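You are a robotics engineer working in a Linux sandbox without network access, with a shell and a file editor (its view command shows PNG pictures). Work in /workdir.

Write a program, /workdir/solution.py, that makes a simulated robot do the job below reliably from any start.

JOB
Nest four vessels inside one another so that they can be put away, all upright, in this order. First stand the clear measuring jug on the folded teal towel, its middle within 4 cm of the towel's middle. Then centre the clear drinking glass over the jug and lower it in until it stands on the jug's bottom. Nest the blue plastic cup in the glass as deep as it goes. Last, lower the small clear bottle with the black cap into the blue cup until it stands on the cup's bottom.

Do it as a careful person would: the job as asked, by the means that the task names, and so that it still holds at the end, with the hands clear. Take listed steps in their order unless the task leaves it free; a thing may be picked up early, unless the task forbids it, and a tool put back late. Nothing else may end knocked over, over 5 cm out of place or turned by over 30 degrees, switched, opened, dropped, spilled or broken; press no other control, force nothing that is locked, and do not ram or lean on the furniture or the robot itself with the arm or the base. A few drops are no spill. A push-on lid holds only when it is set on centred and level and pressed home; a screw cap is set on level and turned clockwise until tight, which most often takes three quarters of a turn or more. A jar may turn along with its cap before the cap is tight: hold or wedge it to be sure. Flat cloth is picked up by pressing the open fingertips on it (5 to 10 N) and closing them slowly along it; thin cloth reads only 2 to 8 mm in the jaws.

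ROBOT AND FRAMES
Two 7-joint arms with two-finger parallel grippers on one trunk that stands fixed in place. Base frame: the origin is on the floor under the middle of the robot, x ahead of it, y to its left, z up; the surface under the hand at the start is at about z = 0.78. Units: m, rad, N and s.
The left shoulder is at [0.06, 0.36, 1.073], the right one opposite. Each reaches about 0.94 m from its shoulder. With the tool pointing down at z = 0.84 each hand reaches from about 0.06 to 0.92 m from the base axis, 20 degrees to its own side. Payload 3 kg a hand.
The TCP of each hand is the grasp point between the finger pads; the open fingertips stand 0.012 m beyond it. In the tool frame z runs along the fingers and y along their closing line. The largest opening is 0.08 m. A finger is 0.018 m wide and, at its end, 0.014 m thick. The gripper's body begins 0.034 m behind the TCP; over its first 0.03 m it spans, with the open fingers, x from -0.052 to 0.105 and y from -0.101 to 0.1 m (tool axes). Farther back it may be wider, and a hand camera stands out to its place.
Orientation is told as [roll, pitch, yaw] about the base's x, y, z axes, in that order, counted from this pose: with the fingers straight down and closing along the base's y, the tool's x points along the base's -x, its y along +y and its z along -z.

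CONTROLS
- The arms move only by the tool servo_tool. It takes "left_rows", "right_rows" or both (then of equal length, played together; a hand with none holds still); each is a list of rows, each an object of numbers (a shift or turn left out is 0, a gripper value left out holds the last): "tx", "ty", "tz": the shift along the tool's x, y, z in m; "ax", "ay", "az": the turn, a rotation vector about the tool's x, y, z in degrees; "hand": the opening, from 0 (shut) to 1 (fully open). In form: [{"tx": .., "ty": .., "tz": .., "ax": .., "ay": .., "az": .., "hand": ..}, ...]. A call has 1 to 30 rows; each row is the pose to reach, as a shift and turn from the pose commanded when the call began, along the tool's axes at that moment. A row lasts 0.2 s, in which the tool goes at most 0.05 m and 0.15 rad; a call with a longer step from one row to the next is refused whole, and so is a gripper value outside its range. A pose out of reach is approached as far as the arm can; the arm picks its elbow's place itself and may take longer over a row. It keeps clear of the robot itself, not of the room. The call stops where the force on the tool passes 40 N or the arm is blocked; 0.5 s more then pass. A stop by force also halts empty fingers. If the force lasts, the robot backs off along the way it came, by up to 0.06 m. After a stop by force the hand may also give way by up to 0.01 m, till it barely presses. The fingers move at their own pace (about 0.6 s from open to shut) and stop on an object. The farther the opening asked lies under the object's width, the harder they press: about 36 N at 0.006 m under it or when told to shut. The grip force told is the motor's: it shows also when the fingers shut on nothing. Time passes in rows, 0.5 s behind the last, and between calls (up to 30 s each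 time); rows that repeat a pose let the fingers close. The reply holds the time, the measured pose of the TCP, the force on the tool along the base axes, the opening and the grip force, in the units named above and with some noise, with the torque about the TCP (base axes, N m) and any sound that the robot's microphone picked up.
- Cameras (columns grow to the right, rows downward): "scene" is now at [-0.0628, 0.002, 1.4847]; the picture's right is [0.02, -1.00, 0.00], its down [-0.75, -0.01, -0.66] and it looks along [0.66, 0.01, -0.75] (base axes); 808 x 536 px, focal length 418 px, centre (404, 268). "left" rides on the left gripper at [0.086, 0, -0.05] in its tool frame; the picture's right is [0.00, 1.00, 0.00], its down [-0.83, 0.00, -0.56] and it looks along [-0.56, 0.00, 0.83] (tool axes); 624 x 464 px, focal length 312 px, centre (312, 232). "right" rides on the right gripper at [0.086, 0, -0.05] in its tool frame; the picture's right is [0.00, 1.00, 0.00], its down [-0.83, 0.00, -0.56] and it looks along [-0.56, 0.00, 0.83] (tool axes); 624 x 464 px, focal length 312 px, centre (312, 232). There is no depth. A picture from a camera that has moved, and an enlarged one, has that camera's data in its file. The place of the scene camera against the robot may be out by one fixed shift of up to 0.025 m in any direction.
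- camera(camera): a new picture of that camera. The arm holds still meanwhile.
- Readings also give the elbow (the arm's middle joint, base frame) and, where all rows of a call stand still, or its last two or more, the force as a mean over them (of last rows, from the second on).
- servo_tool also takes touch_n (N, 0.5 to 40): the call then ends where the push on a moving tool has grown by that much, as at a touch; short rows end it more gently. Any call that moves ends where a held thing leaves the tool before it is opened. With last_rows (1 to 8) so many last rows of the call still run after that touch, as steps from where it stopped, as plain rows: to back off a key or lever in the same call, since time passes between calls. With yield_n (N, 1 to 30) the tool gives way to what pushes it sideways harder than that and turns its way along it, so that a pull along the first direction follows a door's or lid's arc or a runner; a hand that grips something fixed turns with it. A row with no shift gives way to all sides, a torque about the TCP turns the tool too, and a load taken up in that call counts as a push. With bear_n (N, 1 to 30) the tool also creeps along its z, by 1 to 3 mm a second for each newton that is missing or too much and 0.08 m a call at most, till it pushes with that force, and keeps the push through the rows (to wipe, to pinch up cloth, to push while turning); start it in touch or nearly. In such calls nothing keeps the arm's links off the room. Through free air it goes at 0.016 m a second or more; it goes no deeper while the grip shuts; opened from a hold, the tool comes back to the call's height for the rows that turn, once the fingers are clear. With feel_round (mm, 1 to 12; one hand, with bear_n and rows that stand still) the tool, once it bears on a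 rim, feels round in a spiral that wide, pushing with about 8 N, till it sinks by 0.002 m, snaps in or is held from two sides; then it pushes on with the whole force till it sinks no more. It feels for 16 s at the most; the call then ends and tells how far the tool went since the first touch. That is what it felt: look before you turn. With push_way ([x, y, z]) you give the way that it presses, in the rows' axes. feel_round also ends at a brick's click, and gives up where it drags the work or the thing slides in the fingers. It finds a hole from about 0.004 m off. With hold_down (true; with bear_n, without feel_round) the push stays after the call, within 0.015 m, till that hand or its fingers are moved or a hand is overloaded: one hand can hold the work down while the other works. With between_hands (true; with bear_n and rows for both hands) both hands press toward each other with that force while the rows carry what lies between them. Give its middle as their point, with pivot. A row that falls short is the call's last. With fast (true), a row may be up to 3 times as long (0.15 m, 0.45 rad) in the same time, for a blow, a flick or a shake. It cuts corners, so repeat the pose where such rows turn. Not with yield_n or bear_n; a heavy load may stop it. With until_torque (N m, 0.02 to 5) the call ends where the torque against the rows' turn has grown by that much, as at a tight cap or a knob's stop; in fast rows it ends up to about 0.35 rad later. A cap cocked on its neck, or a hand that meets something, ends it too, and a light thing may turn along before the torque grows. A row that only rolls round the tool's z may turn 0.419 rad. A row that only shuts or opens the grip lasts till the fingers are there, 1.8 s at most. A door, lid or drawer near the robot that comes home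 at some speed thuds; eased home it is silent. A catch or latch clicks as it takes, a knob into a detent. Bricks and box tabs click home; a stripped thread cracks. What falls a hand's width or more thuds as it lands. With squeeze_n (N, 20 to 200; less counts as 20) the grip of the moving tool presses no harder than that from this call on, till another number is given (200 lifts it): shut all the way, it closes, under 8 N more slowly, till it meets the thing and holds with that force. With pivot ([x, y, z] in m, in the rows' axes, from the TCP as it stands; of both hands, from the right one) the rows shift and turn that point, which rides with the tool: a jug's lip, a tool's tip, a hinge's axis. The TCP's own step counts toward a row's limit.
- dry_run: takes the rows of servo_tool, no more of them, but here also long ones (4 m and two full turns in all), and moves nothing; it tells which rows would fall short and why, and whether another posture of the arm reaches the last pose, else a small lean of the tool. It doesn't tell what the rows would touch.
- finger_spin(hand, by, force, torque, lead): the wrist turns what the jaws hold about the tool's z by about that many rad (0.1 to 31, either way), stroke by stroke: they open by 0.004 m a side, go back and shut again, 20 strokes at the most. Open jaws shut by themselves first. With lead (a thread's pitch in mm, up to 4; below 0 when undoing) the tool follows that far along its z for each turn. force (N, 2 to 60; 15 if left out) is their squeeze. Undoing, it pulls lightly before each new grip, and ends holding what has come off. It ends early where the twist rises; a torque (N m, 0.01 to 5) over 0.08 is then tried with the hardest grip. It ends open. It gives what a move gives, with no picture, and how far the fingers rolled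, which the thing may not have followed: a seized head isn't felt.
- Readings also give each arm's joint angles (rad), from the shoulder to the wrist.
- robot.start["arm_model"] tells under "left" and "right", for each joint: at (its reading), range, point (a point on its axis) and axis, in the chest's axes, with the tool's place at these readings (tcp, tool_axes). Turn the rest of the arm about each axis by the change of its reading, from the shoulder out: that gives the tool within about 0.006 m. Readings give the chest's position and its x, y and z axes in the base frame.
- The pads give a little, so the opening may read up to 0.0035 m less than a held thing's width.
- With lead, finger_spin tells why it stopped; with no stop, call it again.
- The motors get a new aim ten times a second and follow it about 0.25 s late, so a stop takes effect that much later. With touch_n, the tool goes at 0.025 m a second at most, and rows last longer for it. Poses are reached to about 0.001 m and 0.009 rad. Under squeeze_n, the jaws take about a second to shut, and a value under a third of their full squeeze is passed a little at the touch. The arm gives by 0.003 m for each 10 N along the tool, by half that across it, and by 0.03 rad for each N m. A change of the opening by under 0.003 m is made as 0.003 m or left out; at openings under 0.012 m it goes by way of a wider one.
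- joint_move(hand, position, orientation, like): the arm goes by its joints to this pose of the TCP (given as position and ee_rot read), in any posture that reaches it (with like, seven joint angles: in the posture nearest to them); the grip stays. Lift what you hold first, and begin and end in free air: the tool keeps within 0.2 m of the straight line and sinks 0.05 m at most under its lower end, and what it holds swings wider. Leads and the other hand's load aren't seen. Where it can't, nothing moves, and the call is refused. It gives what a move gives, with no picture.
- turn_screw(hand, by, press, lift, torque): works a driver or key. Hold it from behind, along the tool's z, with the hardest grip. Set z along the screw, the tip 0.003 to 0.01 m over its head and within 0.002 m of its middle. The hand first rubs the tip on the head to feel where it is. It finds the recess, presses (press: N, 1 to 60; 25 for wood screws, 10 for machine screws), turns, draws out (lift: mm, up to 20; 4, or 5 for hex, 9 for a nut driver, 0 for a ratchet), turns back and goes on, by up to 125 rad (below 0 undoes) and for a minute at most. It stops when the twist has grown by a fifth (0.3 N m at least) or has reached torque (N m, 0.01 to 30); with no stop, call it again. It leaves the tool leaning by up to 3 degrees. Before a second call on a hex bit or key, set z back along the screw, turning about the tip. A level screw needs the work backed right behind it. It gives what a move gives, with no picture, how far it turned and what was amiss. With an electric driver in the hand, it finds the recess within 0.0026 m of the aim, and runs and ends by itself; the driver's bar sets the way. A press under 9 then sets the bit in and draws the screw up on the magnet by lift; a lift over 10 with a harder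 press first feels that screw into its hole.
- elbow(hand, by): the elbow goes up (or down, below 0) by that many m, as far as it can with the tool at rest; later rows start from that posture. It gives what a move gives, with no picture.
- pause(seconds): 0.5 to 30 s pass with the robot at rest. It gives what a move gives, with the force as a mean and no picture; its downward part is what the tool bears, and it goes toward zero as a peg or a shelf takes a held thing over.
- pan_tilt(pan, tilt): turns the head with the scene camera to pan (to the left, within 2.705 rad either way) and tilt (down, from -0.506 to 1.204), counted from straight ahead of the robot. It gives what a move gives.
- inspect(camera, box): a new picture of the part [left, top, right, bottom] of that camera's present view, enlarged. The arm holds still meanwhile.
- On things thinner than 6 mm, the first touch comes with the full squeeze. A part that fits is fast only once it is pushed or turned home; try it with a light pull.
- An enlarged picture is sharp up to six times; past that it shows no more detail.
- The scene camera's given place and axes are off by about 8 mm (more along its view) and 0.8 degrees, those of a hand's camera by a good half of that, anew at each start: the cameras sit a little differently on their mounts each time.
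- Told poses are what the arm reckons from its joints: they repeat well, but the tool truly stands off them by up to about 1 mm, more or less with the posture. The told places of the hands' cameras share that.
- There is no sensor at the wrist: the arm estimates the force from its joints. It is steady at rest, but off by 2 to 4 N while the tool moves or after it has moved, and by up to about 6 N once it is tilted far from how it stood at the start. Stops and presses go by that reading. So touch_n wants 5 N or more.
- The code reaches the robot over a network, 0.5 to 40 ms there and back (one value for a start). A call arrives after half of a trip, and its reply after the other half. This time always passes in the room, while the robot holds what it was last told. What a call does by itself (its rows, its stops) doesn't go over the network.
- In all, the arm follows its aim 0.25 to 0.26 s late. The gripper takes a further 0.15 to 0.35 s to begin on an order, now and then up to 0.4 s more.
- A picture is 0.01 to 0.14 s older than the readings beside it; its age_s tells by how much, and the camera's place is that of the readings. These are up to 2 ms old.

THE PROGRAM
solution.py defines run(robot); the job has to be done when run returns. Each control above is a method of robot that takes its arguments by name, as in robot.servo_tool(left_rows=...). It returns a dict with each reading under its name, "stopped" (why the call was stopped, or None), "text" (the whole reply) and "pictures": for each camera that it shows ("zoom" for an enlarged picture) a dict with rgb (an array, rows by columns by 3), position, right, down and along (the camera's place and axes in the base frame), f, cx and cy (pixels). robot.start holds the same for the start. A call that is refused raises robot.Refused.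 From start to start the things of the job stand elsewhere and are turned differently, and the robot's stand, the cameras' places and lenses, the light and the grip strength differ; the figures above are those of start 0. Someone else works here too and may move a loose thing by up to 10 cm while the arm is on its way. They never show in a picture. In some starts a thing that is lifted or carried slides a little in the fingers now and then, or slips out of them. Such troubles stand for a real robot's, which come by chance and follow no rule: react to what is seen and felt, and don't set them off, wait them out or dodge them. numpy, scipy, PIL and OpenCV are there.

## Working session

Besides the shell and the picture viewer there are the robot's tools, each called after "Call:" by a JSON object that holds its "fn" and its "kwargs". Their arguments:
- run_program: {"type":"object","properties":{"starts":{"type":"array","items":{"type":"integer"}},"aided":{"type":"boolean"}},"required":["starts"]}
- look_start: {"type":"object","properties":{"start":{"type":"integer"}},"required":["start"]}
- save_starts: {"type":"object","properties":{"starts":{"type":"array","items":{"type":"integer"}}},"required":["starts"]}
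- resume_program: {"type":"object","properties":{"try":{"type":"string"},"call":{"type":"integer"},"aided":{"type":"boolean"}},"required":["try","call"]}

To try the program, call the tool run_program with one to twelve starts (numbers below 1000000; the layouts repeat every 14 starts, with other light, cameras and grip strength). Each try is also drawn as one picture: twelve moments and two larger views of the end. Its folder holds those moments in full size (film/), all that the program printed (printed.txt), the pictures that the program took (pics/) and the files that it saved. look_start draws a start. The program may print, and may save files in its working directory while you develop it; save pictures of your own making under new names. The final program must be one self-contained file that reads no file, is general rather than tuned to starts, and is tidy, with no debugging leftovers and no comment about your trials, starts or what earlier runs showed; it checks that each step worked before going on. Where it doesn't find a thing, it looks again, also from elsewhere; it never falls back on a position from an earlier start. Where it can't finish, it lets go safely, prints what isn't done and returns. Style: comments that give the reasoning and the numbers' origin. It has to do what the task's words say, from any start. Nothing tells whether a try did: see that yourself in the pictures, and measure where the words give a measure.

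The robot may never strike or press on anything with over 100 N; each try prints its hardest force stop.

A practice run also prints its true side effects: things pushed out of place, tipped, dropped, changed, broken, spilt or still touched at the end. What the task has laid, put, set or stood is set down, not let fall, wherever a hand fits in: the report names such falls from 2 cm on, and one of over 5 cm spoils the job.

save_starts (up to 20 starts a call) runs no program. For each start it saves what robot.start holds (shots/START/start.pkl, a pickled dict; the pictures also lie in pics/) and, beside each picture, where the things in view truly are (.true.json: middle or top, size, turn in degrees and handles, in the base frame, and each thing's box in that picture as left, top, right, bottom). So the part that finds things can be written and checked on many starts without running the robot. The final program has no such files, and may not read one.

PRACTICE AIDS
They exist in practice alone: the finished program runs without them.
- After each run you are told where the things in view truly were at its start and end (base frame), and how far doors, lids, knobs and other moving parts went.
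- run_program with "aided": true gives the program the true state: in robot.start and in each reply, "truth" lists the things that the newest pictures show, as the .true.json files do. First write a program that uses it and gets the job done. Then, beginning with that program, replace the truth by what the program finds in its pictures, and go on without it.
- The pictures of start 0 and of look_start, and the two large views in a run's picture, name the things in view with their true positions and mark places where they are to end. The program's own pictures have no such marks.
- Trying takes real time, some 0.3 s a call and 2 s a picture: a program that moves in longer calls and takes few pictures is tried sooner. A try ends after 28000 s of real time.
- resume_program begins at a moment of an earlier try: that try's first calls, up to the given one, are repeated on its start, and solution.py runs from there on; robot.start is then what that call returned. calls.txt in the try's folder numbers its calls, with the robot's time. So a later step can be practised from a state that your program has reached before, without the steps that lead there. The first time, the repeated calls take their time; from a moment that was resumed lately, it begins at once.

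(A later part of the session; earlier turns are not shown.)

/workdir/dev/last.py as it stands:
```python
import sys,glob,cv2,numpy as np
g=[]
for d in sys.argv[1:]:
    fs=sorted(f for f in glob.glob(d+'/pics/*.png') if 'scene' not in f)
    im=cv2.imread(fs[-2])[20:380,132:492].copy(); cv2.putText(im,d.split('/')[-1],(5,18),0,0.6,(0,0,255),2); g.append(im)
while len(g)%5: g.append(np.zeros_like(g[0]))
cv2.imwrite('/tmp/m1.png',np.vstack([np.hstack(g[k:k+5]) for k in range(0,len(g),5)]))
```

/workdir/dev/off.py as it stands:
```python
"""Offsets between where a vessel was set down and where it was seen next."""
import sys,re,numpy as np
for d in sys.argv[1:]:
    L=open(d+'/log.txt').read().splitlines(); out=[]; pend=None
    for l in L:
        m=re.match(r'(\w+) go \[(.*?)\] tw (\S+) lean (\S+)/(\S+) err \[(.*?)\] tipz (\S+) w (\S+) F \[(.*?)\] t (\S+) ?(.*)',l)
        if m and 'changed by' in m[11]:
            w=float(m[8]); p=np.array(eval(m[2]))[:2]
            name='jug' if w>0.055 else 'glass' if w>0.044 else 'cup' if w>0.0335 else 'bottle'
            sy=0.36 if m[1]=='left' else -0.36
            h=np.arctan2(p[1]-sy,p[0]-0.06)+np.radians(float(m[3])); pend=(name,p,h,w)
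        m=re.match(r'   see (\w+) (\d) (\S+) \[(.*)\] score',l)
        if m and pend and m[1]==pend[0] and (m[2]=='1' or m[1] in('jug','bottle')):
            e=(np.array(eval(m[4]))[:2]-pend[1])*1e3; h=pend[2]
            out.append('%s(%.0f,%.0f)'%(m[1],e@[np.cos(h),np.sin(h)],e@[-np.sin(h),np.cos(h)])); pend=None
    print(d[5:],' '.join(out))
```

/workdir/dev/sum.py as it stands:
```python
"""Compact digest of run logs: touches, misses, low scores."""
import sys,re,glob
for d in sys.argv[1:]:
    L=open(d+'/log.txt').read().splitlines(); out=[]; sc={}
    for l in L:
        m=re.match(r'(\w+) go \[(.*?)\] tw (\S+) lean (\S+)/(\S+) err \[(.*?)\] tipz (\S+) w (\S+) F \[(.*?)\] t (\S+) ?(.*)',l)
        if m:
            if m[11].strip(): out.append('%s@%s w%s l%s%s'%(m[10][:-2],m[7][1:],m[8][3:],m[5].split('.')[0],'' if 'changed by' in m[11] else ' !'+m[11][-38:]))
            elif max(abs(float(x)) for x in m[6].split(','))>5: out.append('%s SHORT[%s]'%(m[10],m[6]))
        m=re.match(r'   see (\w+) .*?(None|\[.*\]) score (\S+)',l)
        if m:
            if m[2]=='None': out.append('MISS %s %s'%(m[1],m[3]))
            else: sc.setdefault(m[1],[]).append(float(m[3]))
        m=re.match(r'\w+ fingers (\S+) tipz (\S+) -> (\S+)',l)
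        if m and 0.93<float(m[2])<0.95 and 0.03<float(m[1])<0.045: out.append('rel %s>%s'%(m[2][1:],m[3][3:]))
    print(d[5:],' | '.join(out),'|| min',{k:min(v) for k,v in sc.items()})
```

Call:
{"fn": "run_program", "kwargs": {"starts": [23,40,41,42,43,44,45,46,47,48,49,50]}}

```text
start 23: the program ran to its end; ended at 180 s after 123 calls; force stops 0; side effects: none; picture: runs/031_start23/film.png
truly, at the start (base frame, m): measuring jug middle [0.687, 0.424, 0.852], turned -161.0 degrees; folded hand towel middle [0.733, 0.097, 0.807], turned 63.0 degrees; tooth glass middle [0.757, -0.197, 0.845], turned 51.0 degrees; plastic cup middle [0.811, -0.364, 0.83], turned 46.0 degrees; travel bottle middle [0.66, -0.35, 0.819], turned 180.0 degrees; travel bottle cap middle [0.66, -0.35, 0.854], turned 180.0 degrees
truly, at the end (base frame, m): measuring jug middle [0.71, 0.086, 0.908], turned 167.0 degrees; folded hand towel middle [0.733, 0.097, 0.807], turned 63.0 degrees; tooth glass middle [0.722, 0.082, 0.904], turned 73.0 degrees; plastic cup middle [0.722, 0.082, 0.9], turned 81.0 degrees; travel bottle middle [0.722, 0.081, 0.893], turned -148.0 degrees
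truly, parts that move: dryer switch slides from 0 (shut) to 12 (open) mm: 0 at the start, 0 to 0 on the way, 0 at the end; left top drawer slides from 0 (shut) to 380 (open) mm: 0 at the start, 0 to 0 on the way, 0 at the end; toothbrush button slides from 0 (shut) to 2 (open) mm: -0 at the start, -0 to -0 on the way, -0 at the end; monday lid turns from 0 (shut) to 115 (open) degrees: -0 at the start, -0 to -0 on the way, -0 at the end; tuesday lid turns from 0 (shut) to 115 (open) degrees: -0 at the start, -0 to -0 on the way, -0 at the end; wednesday lid turns from 0 (shut) to 115 (open) degrees: -0 at the start, -0 to -0 on the way, -0 at the end; thursday lid turns from 0 (shut) to 115 (open) degrees: -0 at the start, -0 to -0 on the way, -0 at the end; friday lid turns from 0 (shut) to 115 (open) degrees: -0 at the start, -0 to -0 on the way, -0 at the end
Done: bottle in cup in glass in jug, on the towel.

start 40: the program ran to its end; ended at 326 s after 225 calls; force stops 0; side effects: none; picture: runs/031_start40/film.png
truly, at the start (base frame, m): measuring jug middle [0.695, 0.367, 0.852], turned -145.0 degrees; folded hand towel middle [0.799, 0.08, 0.807], turned 178.0 degrees; tooth glass middle [0.65, -0.18, 0.845], turned -11.0 degrees; plastic cup middle [0.749, -0.452, 0.83], turned 19.0 degrees; travel bottle middle [0.71, -0.35, 0.819], turned -180.0 degrees; travel bottle cap middle [0.71, -0.35, 0.854], turned 180.0 degrees
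truly, at the end (base frame, m): measuring jug middle [0.777, 0.07, 0.908], turned 164.0 degrees; folded hand towel middle [0.799, 0.08, 0.807], turned 178.0 degrees; tooth glass middle [0.79, 0.067, 0.904], turned 0.0 degrees; plastic cup middle [0.79, 0.067, 0.9], turned 57.0 degrees
truly, parts that move: dryer switch slides from 0 (shut) to 12 (open) mm: 0 at the start, 0 to 0 on the way, 0 at the end; left top drawer slides from 0 (shut) to 380 (open) mm: 0 at the start, 0 to 0 on the way, 0 at the end; toothbrush button slides from 0 (shut) to 2 (open) mm: -0 at the start, -0 to -0 on the way, -0 at the end; monday lid turns from 0 (shut) to 115 (open) degrees: -0 at the start, -0 to -0 on the way, -0 at the end; tuesday lid turns from 0 (shut) to 115 (open) degrees: -0 at the start, -0 to -0 on the way, -0 at the end; wednesday lid turns from 0 (shut) to 115 (open) degrees: -0 at the start, -0 to -0 on the way, -0 at the end; thursday lid turns from 0 (shut) to 115 (open) degrees: -0 at the start, -0 to -0 on the way, -0 at the end; friday lid turns from 0 (shut) to 115 (open) degrees: -0 at the start, -0 to -0 on the way, -0 at the end
The bottle slipped out of the fingers.
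The bottle slipped out of the fingers.
Done: bottle in cup in glass in jug, on the towel.

start 41: the program ran to its end; ended at 169 s after 109 calls; force stops 0; side effects: none; picture: runs/031_start41/film.png
truly, at the start (base frame, m): measuring jug middle [0.784, 0.219, 0.852], turned -91.0 degrees; folded hand towel middle [0.769, -0.036, 0.807], turned -85.0 degrees; tooth glass middle [0.696, -0.283, 0.845], turned -79.0 degrees; plastic cup middle [0.83, -0.342, 0.83], turned 29.0 degrees; travel bottle middle [0.71, -0.4, 0.819], turned -180.0 degrees; travel bottle cap middle [0.71, -0.4, 0.854], turned 180.0 degrees
truly, at the end (base frame, m): measuring jug middle [0.76, -0.049, 0.908], turned -95.0 degrees; folded hand towel middle [0.769, -0.036, 0.807], turned -85.0 degrees; tooth glass middle [0.759, -0.033, 0.904], turned -63.0 degrees; plastic cup middle [0.759, -0.033, 0.9], turned 42.0 degrees
truly, parts that move: dryer switch slides from 0 (shut) to 12 (open) mm: 0 at the start, 0 to 0 on the way, 0 at the end; toothbrush button slides from 0 (shut) to 2 (open) mm: -0 at the start, -0 to -0 on the way, -0 at the end; left top drawer slides from 0 (shut) to 380 (open) mm: 0 at the start, 0 to 0 on the way, 0 at the end; monday lid turns from 0 (shut) to 115 (open) degrees: -0 at the start, -0 to -0 on the way, -0 at the end; tuesday lid turns from 0 (shut) to 115 (open) degrees: -0 at the start, -0 to -0 on the way, -0 at the end; wednesday lid turns from 0 (shut) to 115 (open) degrees: -0 at the start, -0 to -0 on the way, -0 at the end; thursday lid turns from 0 (shut) to 115 (open) degrees: -0 at the start, -0 to -0 on the way, -0 at the end; friday lid turns from 0 (shut) to 115 (open) degrees: -0 at the start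, -0 to -0 on the way, -0 at the end
Done: bottle in cup in glass in jug, on the towel.

start 42: the program ran to its end; ended at 183 s after 119 calls; force stops 0; side effects: none; picture: runs/031_start42/film.png
truly, at the start (base frame, m): measuring jug middle [0.685, 0.391, 0.852], turned -56.0 degrees; folded hand towel middle [0.658, 0.138, 0.807], turned -89.0 degrees; tooth glass middle [0.803, -0.355, 0.845], turned 21.0 degrees; plastic cup middle [0.677, -0.446, 0.83], turned 33.0 degrees; travel bottle middle [0.66, -0.35, 0.819], turned 180.0 degrees; travel bottle cap middle [0.66, -0.35, 0.854], turned 180.0 degrees
truly, at the end (base frame, m): measuring jug middle [0.655, 0.124, 0.908], turned -86.0 degrees; folded hand towel middle [0.658, 0.137, 0.807], turned -89.0 degrees; tooth glass middle [0.653, 0.138, 0.904], turned 62.0 degrees; plastic cup middle [0.653, 0.138, 0.9], turned 81.0 degrees; travel bottle cap middle [0.653, 0.137, 0.928], turned -141.0 degrees
truly, parts that move: dryer switch slides from 0 (shut) to 12 (open) mm: 0 at the start, 0 to 0 on the way, 0 at the end; left top drawer slides from 0 (shut) to 380 (open) mm: 0 at the start, 0 to 0 on the way, 0 at the end; toothbrush button slides from 0 (shut) to 2 (open) mm: -0 at the start, -0 to -0 on the way, -0 at the end; thursday lid turns from 0 (shut) to 115 (open) degrees: -0 at the start, -0 to -0 on the way, -0 at the end; friday lid turns from 0 (shut) to 115 (open) degrees: -0 at the start, -0 to -0 on the way, -0 at the end; wednesday lid turns from 0 (shut) to 115 (open) degrees: -0 at the start, -0 to -0 on the way, -0 at the end; saturday lid turns from 0 (shut) to 115 (open) degrees: -0 at the start, -0 to -0 on the way, -0 at the end; tuesday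 lid turns from 0 (shut) to 115 (open) degrees: -0 at the start, -0 to -0 on the way, -0 at the end
Done: bottle in cup in glass in jug, on the towel.

start 43: the program ran to its end; ended at 170 s after 109 calls; force stops 0; side effects: none; picture: runs/031_start43/film.png
truly, at the start (base frame, m): measuring jug middle [0.755, 0.417, 0.852], turned -155.0 degrees; folded hand towel middle [0.769, 0.016, 0.807], turned -30.0 degrees; tooth glass middle [0.882, -0.259, 0.845], turned -38.0 degrees; plastic cup middle [0.758, -0.419, 0.83], turned 8.0 degrees; travel bottle middle [0.76, -0.3, 0.819], turned -180.0 degrees; travel bottle cap middle [0.76, -0.3, 0.854], turned 180.0 degrees
truly, at the end (base frame, m): measuring jug middle [0.742, 0.012, 0.908], turned 158.0 degrees; folded hand towel middle [0.769, 0.016, 0.807], turned -30.0 degrees; tooth glass middle [0.755, 0.007, 0.904], turned -20.0 degrees; plastic cup middle [0.755, 0.006, 0.9], turned 40.0 degrees; travel bottle middle [0.756, 0.005, 0.893], turned -160.0 degrees
truly, parts that move: dryer switch slides from 0 (shut) to 12 (open) mm: 0 at the start, 0 to 0 on the way, 0 at the end; left top drawer slides from 0 (shut) to 380 (open) mm: 0 at the start, 0 to 0 on the way, 0 at the end; toothbrush button slides from 0 (shut) to 2 (open) mm: -0 at the start, -0 to -0 on the way, -0 at the end; monday lid turns from 0 (shut) to 115 (open) degrees: -0 at the start, -0 to -0 on the way, -0 at the end; tuesday lid turns from 0 (shut) to 115 (open) degrees: -0 at the start, -0 to -0 on the way, -0 at the end; wednesday lid turns from 0 (shut) to 115 (open) degrees: -0 at the start, -0 to -0 on the way, -0 at the end; thursday lid turns from 0 (shut) to 115 (open) degrees: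 -0 at the start, -0 to -0 on the way, -0 at the end; friday lid turns from 0 (shut) to 115 (open) degrees: -0 at the start, -0 to -0 on the way, -0 at the end
Done: bottle in cup in glass in jug, on the towel.

start 44: the program ran to its end; ended at 168 s after 109 calls; force stops 0; side effects: none; picture: runs/031_start44/film.png
truly, at the start (base frame, m): measuring jug middle [0.685, 0.456, 0.852], turned 107.0 degrees; folded hand towel middle [0.718, 0.049, 0.807], turned -124.0 degrees; tooth glass middle [0.645, -0.205, 0.845], turned -37.0 degrees; plastic cup middle [0.859, -0.266, 0.83], turned 86.0 degrees; travel bottle middle [0.71, -0.35, 0.819], turned 180.0 degrees; travel bottle cap middle [0.71, -0.35, 0.854], turned 180.0 degrees
truly, at the end (base frame, m): measuring jug middle [0.715, 0.054, 0.908], turned 89.0 degrees; folded hand towel middle [0.718, 0.049, 0.807], turned -124.0 degrees; tooth glass middle [0.715, 0.042, 0.904], turned -21.0 degrees; plastic cup middle [0.715, 0.042, 0.9], turned 111.0 degrees; travel bottle middle [0.715, 0.041, 0.893], turned -150.0 degrees
truly, parts that move: dryer switch slides from 0 (shut) to 12 (open) mm: 0 at the start, 0 to 0 on the way, 0 at the end; left top drawer slides from 0 (shut) to 380 (open) mm: 0 at the start, 0 to 0 on the way, 0 at the end; monday lid turns from 0 (shut) to 115 (open) degrees: -0 at the start, -0 to -0 on the way, -0 at the end; tuesday lid turns from 0 (shut) to 115 (open) degrees: -0 at the start, -0 to -0 on the way, -0 at the end; toothbrush button slides from 0 (shut) to 2 (open) mm: -0 at the start, -0 to -0 on the way, -0 at the end; thursday lid turns from 0 (shut) to 115 (open) degrees: -0 at the start, -0 to -0 on the way, -0 at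 the end; friday lid turns from 0 (shut) to 115 (open) degrees: -0 at the start, -0 to -0 on the way, -0 at the end; saturday lid turns from 0 (shut) to 115 (open) degrees: -0 at the start, -0 to -0 on the way, -0 at the end
Done: bottle in cup in glass in jug, on the towel.

start 45: the program ran to its end; ended at 168 s after 109 calls; force stops 0; side effects: none; picture: runs/031_start45/film.png
truly, at the start (base frame, m): measuring jug middle [0.778, 0.448, 0.852], turned -80.0 degrees; folded hand towel middle [0.701, 0.055, 0.807], turned 85.0 degrees; tooth glass middle [0.667, -0.258, 0.845], turned -9.0 degrees; plastic cup middle [0.802, -0.32, 0.83], turned -81.0 degrees; travel bottle middle [0.71, -0.4, 0.819], turned 180.0 degrees; travel bottle cap middle [0.71, -0.4, 0.854], turned 180.0 degrees
truly, at the end (base frame, m): measuring jug middle [0.7, 0.047, 0.908], turned -93.0 degrees; folded hand towel middle [0.701, 0.055, 0.807], turned 85.0 degrees; tooth glass middle [0.698, 0.061, 0.904], turned 14.0 degrees; plastic cup middle [0.698, 0.061, 0.9], turned -50.0 degrees
truly, parts that move: dryer switch slides from 0 (shut) to 12 (open) mm: 0 at the start, 0 to 0 on the way, 0 at the end; left top drawer slides from 0 (shut) to 380 (open) mm: 0 at the start, 0 to 0 on the way, 0 at the end; monday lid turns from 0 (shut) to 115 (open) degrees: -0 at the start, -0 to -0 on the way, -0 at the end; tuesday lid turns from 0 (shut) to 115 (open) degrees: -0 at the start, -0 to -0 on the way, -0 at the end; wednesday lid turns from 0 (shut) to 115 (open) degrees: -0 at the start, -0 to -0 on the way, -0 at the end; thursday lid turns from 0 (shut) to 115 (open) degrees: -0 at the start, -0 to -0 on the way, -0 at the end;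 friday lid turns from 0 (shut) to 115 (open) degrees: -0 at the start, -0 to -0 on the way, -0 at the end; saturday lid turns from 0 (shut) to 115 (open) degrees: -0 at the start, -0 to -0 on the way, -0 at the end
Done: bottle in cup in glass in jug, on the towel.

start 46: the program ran to its end; ended at 178 s after 117 calls; force stops 0; side effects: none; picture: runs/031_start46/film.png
truly, at the start (base frame, m): measuring jug middle [0.732, 0.373, 0.852], turned 113.0 degrees; folded hand towel middle [0.692, 0.12, 0.807], turned -93.0 degrees; tooth glass middle [0.822, -0.208, 0.845], turned 97.0 degrees; plastic cup middle [0.794, -0.533, 0.83], turned -45.0 degrees; travel bottle middle [0.71, -0.35, 0.819], turned -180.0 degrees; travel bottle cap middle [0.71, -0.35, 0.854], turned 180.0 degrees
truly, at the end (base frame, m): measuring jug middle [0.683, 0.117, 0.908], turned 90.0 degrees; folded hand towel middle [0.692, 0.12, 0.807], turned -93.0 degrees; tooth glass middle [0.684, 0.102, 0.904], turned 123.0 degrees; plastic cup middle [0.684, 0.102, 0.9], turned 7.0 degrees
truly, parts that move: dryer switch slides from 0 (shut) to 12 (open) mm: 0 at the start, 0 to 0 on the way, 0 at the end; left top drawer slides from 0 (shut) to 380 (open) mm: 0 at the start, 0 to 0 on the way, 0 at the end; tuesday lid turns from 0 (shut) to 115 (open) degrees: -0 at the start, -0 to -0 on the way, -0 at the end; wednesday lid turns from 0 (shut) to 115 (open) degrees: -0 at the start, -0 to -0 on the way, -0 at the end; thursday lid turns from 0 (shut) to 115 (open) degrees: -0 at the start, -0 to -0 on the way, -0 at the end; friday lid turns from 0 (shut) to 115 (open) degrees: -0 at the start, -0 to -0 on the way, -0 at the end; saturday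 lid turns from 0 (shut) to 115 (open) degrees: -0 at the start, -0 to -0 on the way, -0 at the end; sunday lid turns from 0 (shut) to 115 (open) degrees: -0 at the start, -0 to -0 on the way, -0 at the end
Done: bottle in cup in glass in jug, on the towel.

start 47: the program ran to its end; ended at 169 s after 109 calls; force stops 0; side effects: none; picture: runs/031_start47/film.png
truly, at the start (base frame, m): measuring jug middle [0.827, 0.288, 0.852], turned 170.0 degrees; folded hand towel middle [0.73, 0.004, 0.807], turned 175.0 degrees; tooth glass middle [0.804, -0.206, 0.845], turned 28.0 degrees; plastic cup middle [0.846, -0.404, 0.83], turned 179.0 degrees; travel bottle middle [0.71, -0.35, 0.819], turned -180.0 degrees; travel bottle cap middle [0.71, -0.35, 0.854], turned 180.0 degrees
truly, at the end (base frame, m): measuring jug middle [0.727, 0.007, 0.908], turned 107.0 degrees; folded hand towel middle [0.73, 0.004, 0.807], turned 175.0 degrees; tooth glass middle [0.726, -0.004, 0.904], turned 50.0 degrees; plastic cup middle [0.726, -0.004, 0.9], turned -138.0 degrees; travel bottle middle [0.726, -0.005, 0.893], turned -153.0 degrees
truly, parts that move: dryer switch slides from 0 (shut) to 12 (open) mm: 0 at the start, 0 to 0 on the way, 0 at the end; toothbrush button slides from 0 (shut) to 2 (open) mm: -0 at the start, -0 to -0 on the way, -0 at the end; left top drawer slides from 0 (shut) to 380 (open) mm: 0 at the start, 0 to 0 on the way, 0 at the end; monday lid turns from 0 (shut) to 115 (open) degrees: -0 at the start, -0 to -0 on the way, -0 at the end; tuesday lid turns from 0 (shut) to 115 (open) degrees: -0 at the start, -0 to -0 on the way, -0 at the end; wednesday lid turns from 0 (shut) to 115 (open) degrees: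 -0 at the start, -0 to -0 on the way, -0 at the end; thursday lid turns from 0 (shut) to 115 (open) degrees: -0 at the start, -0 to -0 on the way, -0 at the end; friday lid turns from 0 (shut) to 115 (open) degrees: -0 at the start, -0 to -0 on the way, -0 at the end
Done: bottle in cup in glass in jug, on the towel.

start 48: the program ran to its end; ended at 187 s after 122 calls; force stops 0; side effects: none; picture: runs/031_start48/film.png
truly, at the start (base frame, m): measuring jug middle [0.606, 0.33, 0.852], turned -173.0 degrees; folded hand towel middle [0.654, 0.051, 0.807], turned -155.0 degrees; tooth glass middle [0.607, -0.249, 0.845], turned 110.0 degrees; plastic cup middle [0.791, -0.355, 0.83], turned -11.0 degrees; travel bottle middle [0.66, -0.35, 0.819], turned -180.0 degrees; travel bottle cap middle [0.66, -0.35, 0.854], turned 180.0 degrees
truly, at the end (base frame, m): measuring jug middle [0.648, 0.047, 0.908], turned 167.0 degrees; folded hand towel middle [0.655, 0.051, 0.807], turned -155.0 degrees; tooth glass middle [0.663, 0.044, 0.904], turned 134.0 degrees; plastic cup middle [0.663, 0.044, 0.9], turned 22.0 degrees
truly, parts that move: dryer switch slides from 0 (shut) to 12 (open) mm: 0 at the start, 0 to 0 on the way, 0 at the end; left top drawer slides from 0 (shut) to 380 (open) mm: 0 at the start, 0 to 0 on the way, 0 at the end; toothbrush button slides from 0 (shut) to 2 (open) mm: -0 at the start, -0 to -0 on the way, -0 at the end; monday lid turns from 0 (shut) to 115 (open) degrees: -0 at the start, -0 to -0 on the way, -0 at the end; tuesday lid turns from 0 (shut) to 115 (open) degrees: -0 at the start, -0 to -0 on the way, -0 at the end; wednesday lid turns from 0 (shut) to 115 (open) degrees: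 -0 at the start, -0 to -0 on the way, -0 at the end; thursday lid turns from 0 (shut) to 115 (open) degrees: -0 at the start, -0 to -0 on the way, -0 at the end; friday lid turns from 0 (shut) to 115 (open) degrees: -0 at the start, -0 to -0 on the way, -0 at the end
Done: bottle in cup in glass in jug, on the towel.

start 49: the program ran to its end; ended at 164 s after 109 calls; force stops 0; side effects: none; picture: runs/031_start49/film.png
truly, at the start (base frame, m): measuring jug middle [0.661, 0.305, 0.852], turned 92.0 degrees; folded hand towel middle [0.721, -0.003, 0.807], turned -101.0 degrees; tooth glass middle [0.819, -0.23, 0.845], turned 79.0 degrees; plastic cup middle [0.693, -0.223, 0.83], turned -129.0 degrees; travel bottle middle [0.71, -0.4, 0.819], turned -180.0 degrees; travel bottle cap middle [0.71, -0.4, 0.854], turned 180.0 degrees
truly, at the end (base frame, m): measuring jug middle [0.724, 0.002, 0.908], turned 84.0 degrees; folded hand towel middle [0.721, -0.003, 0.807], turned -101.0 degrees; tooth glass middle [0.721, -0.013, 0.904], turned 98.0 degrees; plastic cup middle [0.721, -0.013, 0.9], turned -113.0 degrees
truly, parts that move: dryer switch slides from 0 (shut) to 12 (open) mm: 0 at the start, 0 to 0 on the way, 0 at the end; left top drawer slides from 0 (shut) to 380 (open) mm: 0 at the start, 0 to 0 on the way, 0 at the end; monday lid turns from 0 (shut) to 115 (open) degrees: -0 at the start, -0 to -0 on the way, -0 at the end; tuesday lid turns from 0 (shut) to 115 (open) degrees: -0 at the start, -0 to -0 on the way, -0 at the end; wednesday lid turns from 0 (shut) to 115 (open) degrees: -0 at the start, -0 to -0 on the way, -0 at the end; thursday lid turns from 0 (shut) to 115 (open) degrees: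 -0 at the start, -0 to -0 on the way, -0 at the end; friday lid turns from 0 (shut) to 115 (open) degrees: -0 at the start, -0 to -0 on the way, -0 at the end; saturday lid turns from 0 (shut) to 115 (open) degrees: -0 at the start, -0 to -0 on the way, -0 at the end
Done: bottle in cup in glass in jug, on the towel.

start 50: the program ran to its end; ended at 166 s after 109 calls; force stops 0; side effects: none; picture: runs/031_start50/film.png
truly, at the start (base frame, m): measuring jug middle [0.772, 0.322, 0.852], turned 136.0 degrees; folded hand towel middle [0.803, 0.041, 0.807], turned 5.0 degrees; tooth glass middle [0.774, -0.195, 0.845], turned -109.0 degrees; plastic cup middle [0.87, -0.465, 0.83], turned 92.0 degrees; travel bottle middle [0.76, -0.35, 0.819], turned 180.0 degrees; travel bottle cap middle [0.76, -0.35, 0.854], turned 180.0 degrees
truly, at the end (base frame, m): measuring jug middle [0.777, 0.039, 0.908], turned 116.0 degrees; folded hand towel middle [0.803, 0.041, 0.807], turned 5.0 degrees; tooth glass middle [0.783, 0.026, 0.904], turned -94.0 degrees; plastic cup middle [0.783, 0.026, 0.9], turned 128.0 degrees
truly, parts that move: dryer switch slides from 0 (shut) to 12 (open) mm: 0 at the start, 0 to 0 on the way, 0 at the end; left top drawer slides from 0 (shut) to 380 (open) mm: 0 at the start, 0 to 0 on the way, 0 at the end; toothbrush button slides from 0 (shut) to 2 (open) mm: -0 at the start, -0 to -0 on the way, -0 at the end; monday lid turns from 0 (shut) to 115 (open) degrees: -0 at the start, -0 to -0 on the way, -0 at the end; tuesday lid turns from 0 (shut) to 115 (open) degrees: -0 at the start, -0 to -0 on the way, -0 at the end; wednesday lid turns from 0 (shut) to 115 (open) degrees: -0 at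 the start, -0 to -0 on the way, -0 at the end; thursday lid turns from 0 (shut) to 115 (open) degrees: -0 at the start, -0 to -0 on the way, -0 at the end; friday lid turns from 0 (shut) to 115 (open) degrees: -0 at the start, -0 to -0 on the way, -0 at the end
Done: bottle in cup in glass in jug, on the towel.
```

```bash
cd /workdir && python3 dev/sum.py runs/031_* && python3 dev/off.py runs/031_* && python3 dev/last.py runs/031_*; grep -B1 "left the tool" runs/031_start40/log.txt | cut -c1-170; grep "fallen" runs/031_start40/log.txt
```

```text
031_start23 22@.9255 w201 l0 | 50@.9377 w581 l0 | 90@.9532 w498 l2 | 128@.9443 w372 l1 | rel .9440>342 | 162@.9399 w319 l1 | rel .9421>35 || min {'jug': 0.45, 'glass': 0.58, 'cup': 0.64, 'bottle': 0.82, 'towel': 0.58}
031_start40 MISS jug 0.05 | 47@.9377 w585 l0 | 89@.9553 w495 l14 | MISS cup 0.35 | 138@.9479 w367 l14 | rel .9485>328 | 159@.9664 w l14 !ld thing left the tool; the commanded  | MISS bottle 0.22 | MISS bottle 0.37 | MISS bottle 0.31 | 206@.7951 w32 l0 | 228@.8872 w222 l-40 !ld thing left the tool; the commanded  | MISS bottle 0.22 | MISS bottle 0.27 | MISS bottle 0.31 | 278@.8524 w324 l50 | 306@.9446 w32 l14 | rel .9479>371 || min {'jug': 0.4, 'glass': 0.49, 'cup': 0.78, 'bottle': 0.76, 'towel': 0.55}
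031_start41 40@.9385 w601 l3 | 82@.9543 w512 l0 | 119@.9440 w37 l0 | rel .9437>31 | 150@.9396 w317 l0 | rel .9421>353 || min {'jug': 0.6, 'glass': 0.69, 'cup': 0.64, 'bottle': 0.85, 'towel': 0.55}
031_start42 MISS jug -0.03 | 45@.9376 w596 l0 | 91@.9531 w499 l0 | 129@.9421 w361 l0 | rel .9421>323 | 164@.9383 w319 l0 | rel .9406>343 || min {'jug': 0.55, 'glass': 0.6, 'cup': 0.72, 'bottle': 0.78, 'towel': 0.58}
031_start43 39@.9379 w58 l0 | 83@.9540 w496 l8 | 119@.9425 w358 l0 | rel .9425>318 | 150@.9401 w318 l0 | rel .9419>354 || min {'jug': 0.52, 'glass': 0.56, 'cup': 0.74, 'bottle': 0.82, 'towel': 0.61}
031_start44 39@.9377 w594 l0 | 84@.9522 w508 l0 | 119@.9429 w367 l1 | rel .9429>308 | 149@.9372 w319 l0 | rel .9400>353 || min {'jug': 0.52, 'glass': 0.72, 'cup': 0.7, 'bottle': 0.83, 'towel': 0.62}
031_start45 37@.9376 w598 l0 | 80@.9535 w511 l0 | 116@.9432 w371 l0 | rel .9432>333 | 148@.9388 w315 l0 | rel .9414>35 || min {'jug': 0.53, 'glass': 0.59, 'cup': 0.7, 'bottle': 0.84, 'towel': 0.6}
031_start46 38@.9379 w597 l0 | 83@.9533 w497 l0 | 127@.9438 w367 l0 | rel .9436>324 | 160@.9397 w319 l0 | rel .9420>348 || min {'jug': 0.54, 'glass': 0.58, 'cup': 0.61, 'bottle': 0.82, 'towel': 0.69}
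031_start47 40@.9378 w586 l0 | 82@.9528 w497 l0 | 119@.9432 w367 l0 | rel .9430>327 | 151@.9381 w316 l0 | rel .9408>348 || min {'jug': 0.52, 'glass': 0.6, 'cup': 0.72, 'bottle': 0.85, 'towel': 0.62}
031_start48 MISS jug 0.13 | 49@.9387 w586 l0 | 91@.9532 w494 l0 | 128@.9417 w36 l0 | rel .9414>322 | 159@.9384 w319 l0 | rel .9406>346 | rel .9424>36 || min {'jug': 0.48, 'glass': 0.64, 'cup': 0.66, 'bottle': 0.82, 'towel': 0.56}
031_start49 38@.9386 w598 l0 | 80@.9539 w512 l0 | 114@.9429 w368 l0 | rel .9429>317 | 145@.9387 w317 l0 | rel .9410>346 || min {'jug': 0.56, 'glass': 0.59, 'cup': 0.71, 'bottle': 0.84, 'towel': 0.62}
031_start50 39@.9391 w582 l1 | 80@.9534 w495 l7 | 117@.9449 w363 l7 | rel .9448>324 | 147@.9419 w318 l6 | rel .9446>36 || min {'jug': 0.51, 'glass': 0.58, 'cup': 0.71, 'bottle': 0.86, 'towel': 0.57}
031_start23 jug(3,1) glass(-1,0) cup(-1,-0) bottle(2,-1)
031_start40 jug(1,1) glass(2,1) cup(0,-0) bottle(-7,0) bottle(1,-1)
031_start41 jug(0,-3) glass(-2,-0) cup(1,2) bottle(1,1)
031_start42 jug(2,-1) glass(-1,-1) cup(-0,0) bottle(0,0)
031_start43 jug(3,0) glass(1,-1) cup(-1,-0) bottle(2,-2)
031_start44 jug(-0,-1) glass(1,1) cup(2,1) bottle(1,-1)
031_start45 jug(-1,-1) glass(-1,1) cup(0,-0) bottle(1,-2)
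031_start46 jug(-1,-0) glass(0,1) cup(1,-1) bottle(1,1)
031_start47 jug(-1,-2) glass(0,1) cup(-3,2) bottle(2,1)
031_start48 jug(1,-2) glass(1,-0) cup(1,-0) bottle(1,-1)
031_start49 jug(-1,-2) glass(-0,0) cup(-1,0) bottle(1,1)
031_start50 jug(2,-3) glass(1,0) cup(0,0) bottle(1,0)
right fingers 0.0 tipz 0.8525 -> 0.032 F [-1.9, -1.8, 1.6] t 157.5 
right go [0.7108, -0.3497, 1.002] tw 0 lean 14.5/14.5 err [-0.5, -0.1, -108.1] tipz 0.9664 w 0.0 F [-1.3, 0.9, 3.4] t 159.0 (right hand): the held thing left the tool; th
--
right fingers 0.0 tipz 0.7966 -> 0.0324 F [-0.7, -0.9, 0.5] t 227.7 
right go [0.7116, -0.3469, 0.87] tw -90 lean -40.0/-40.0 err [0.3, 0.7, 0.6] tipz 0.8872 w 0.0222 F [-3.1, 1.1, -0.3] t 228.7 (right hand): the held thing left the tool; 
   see fallen 6 [0.7311, -0.4392, 0.804] 282 score 0.63
   see fallen 1 [0.7293, -0.4382, 0.804] 281 score 0.71
   see fallen 1 [0.7117, -0.3506, 0.804] 271 score 0.67
   see fallen 6 [0.7141, -0.354, 0.804] 270 score 0.60
   see fallen 1 [0.7136, -0.3558, 0.804] 271 score 0.68
```

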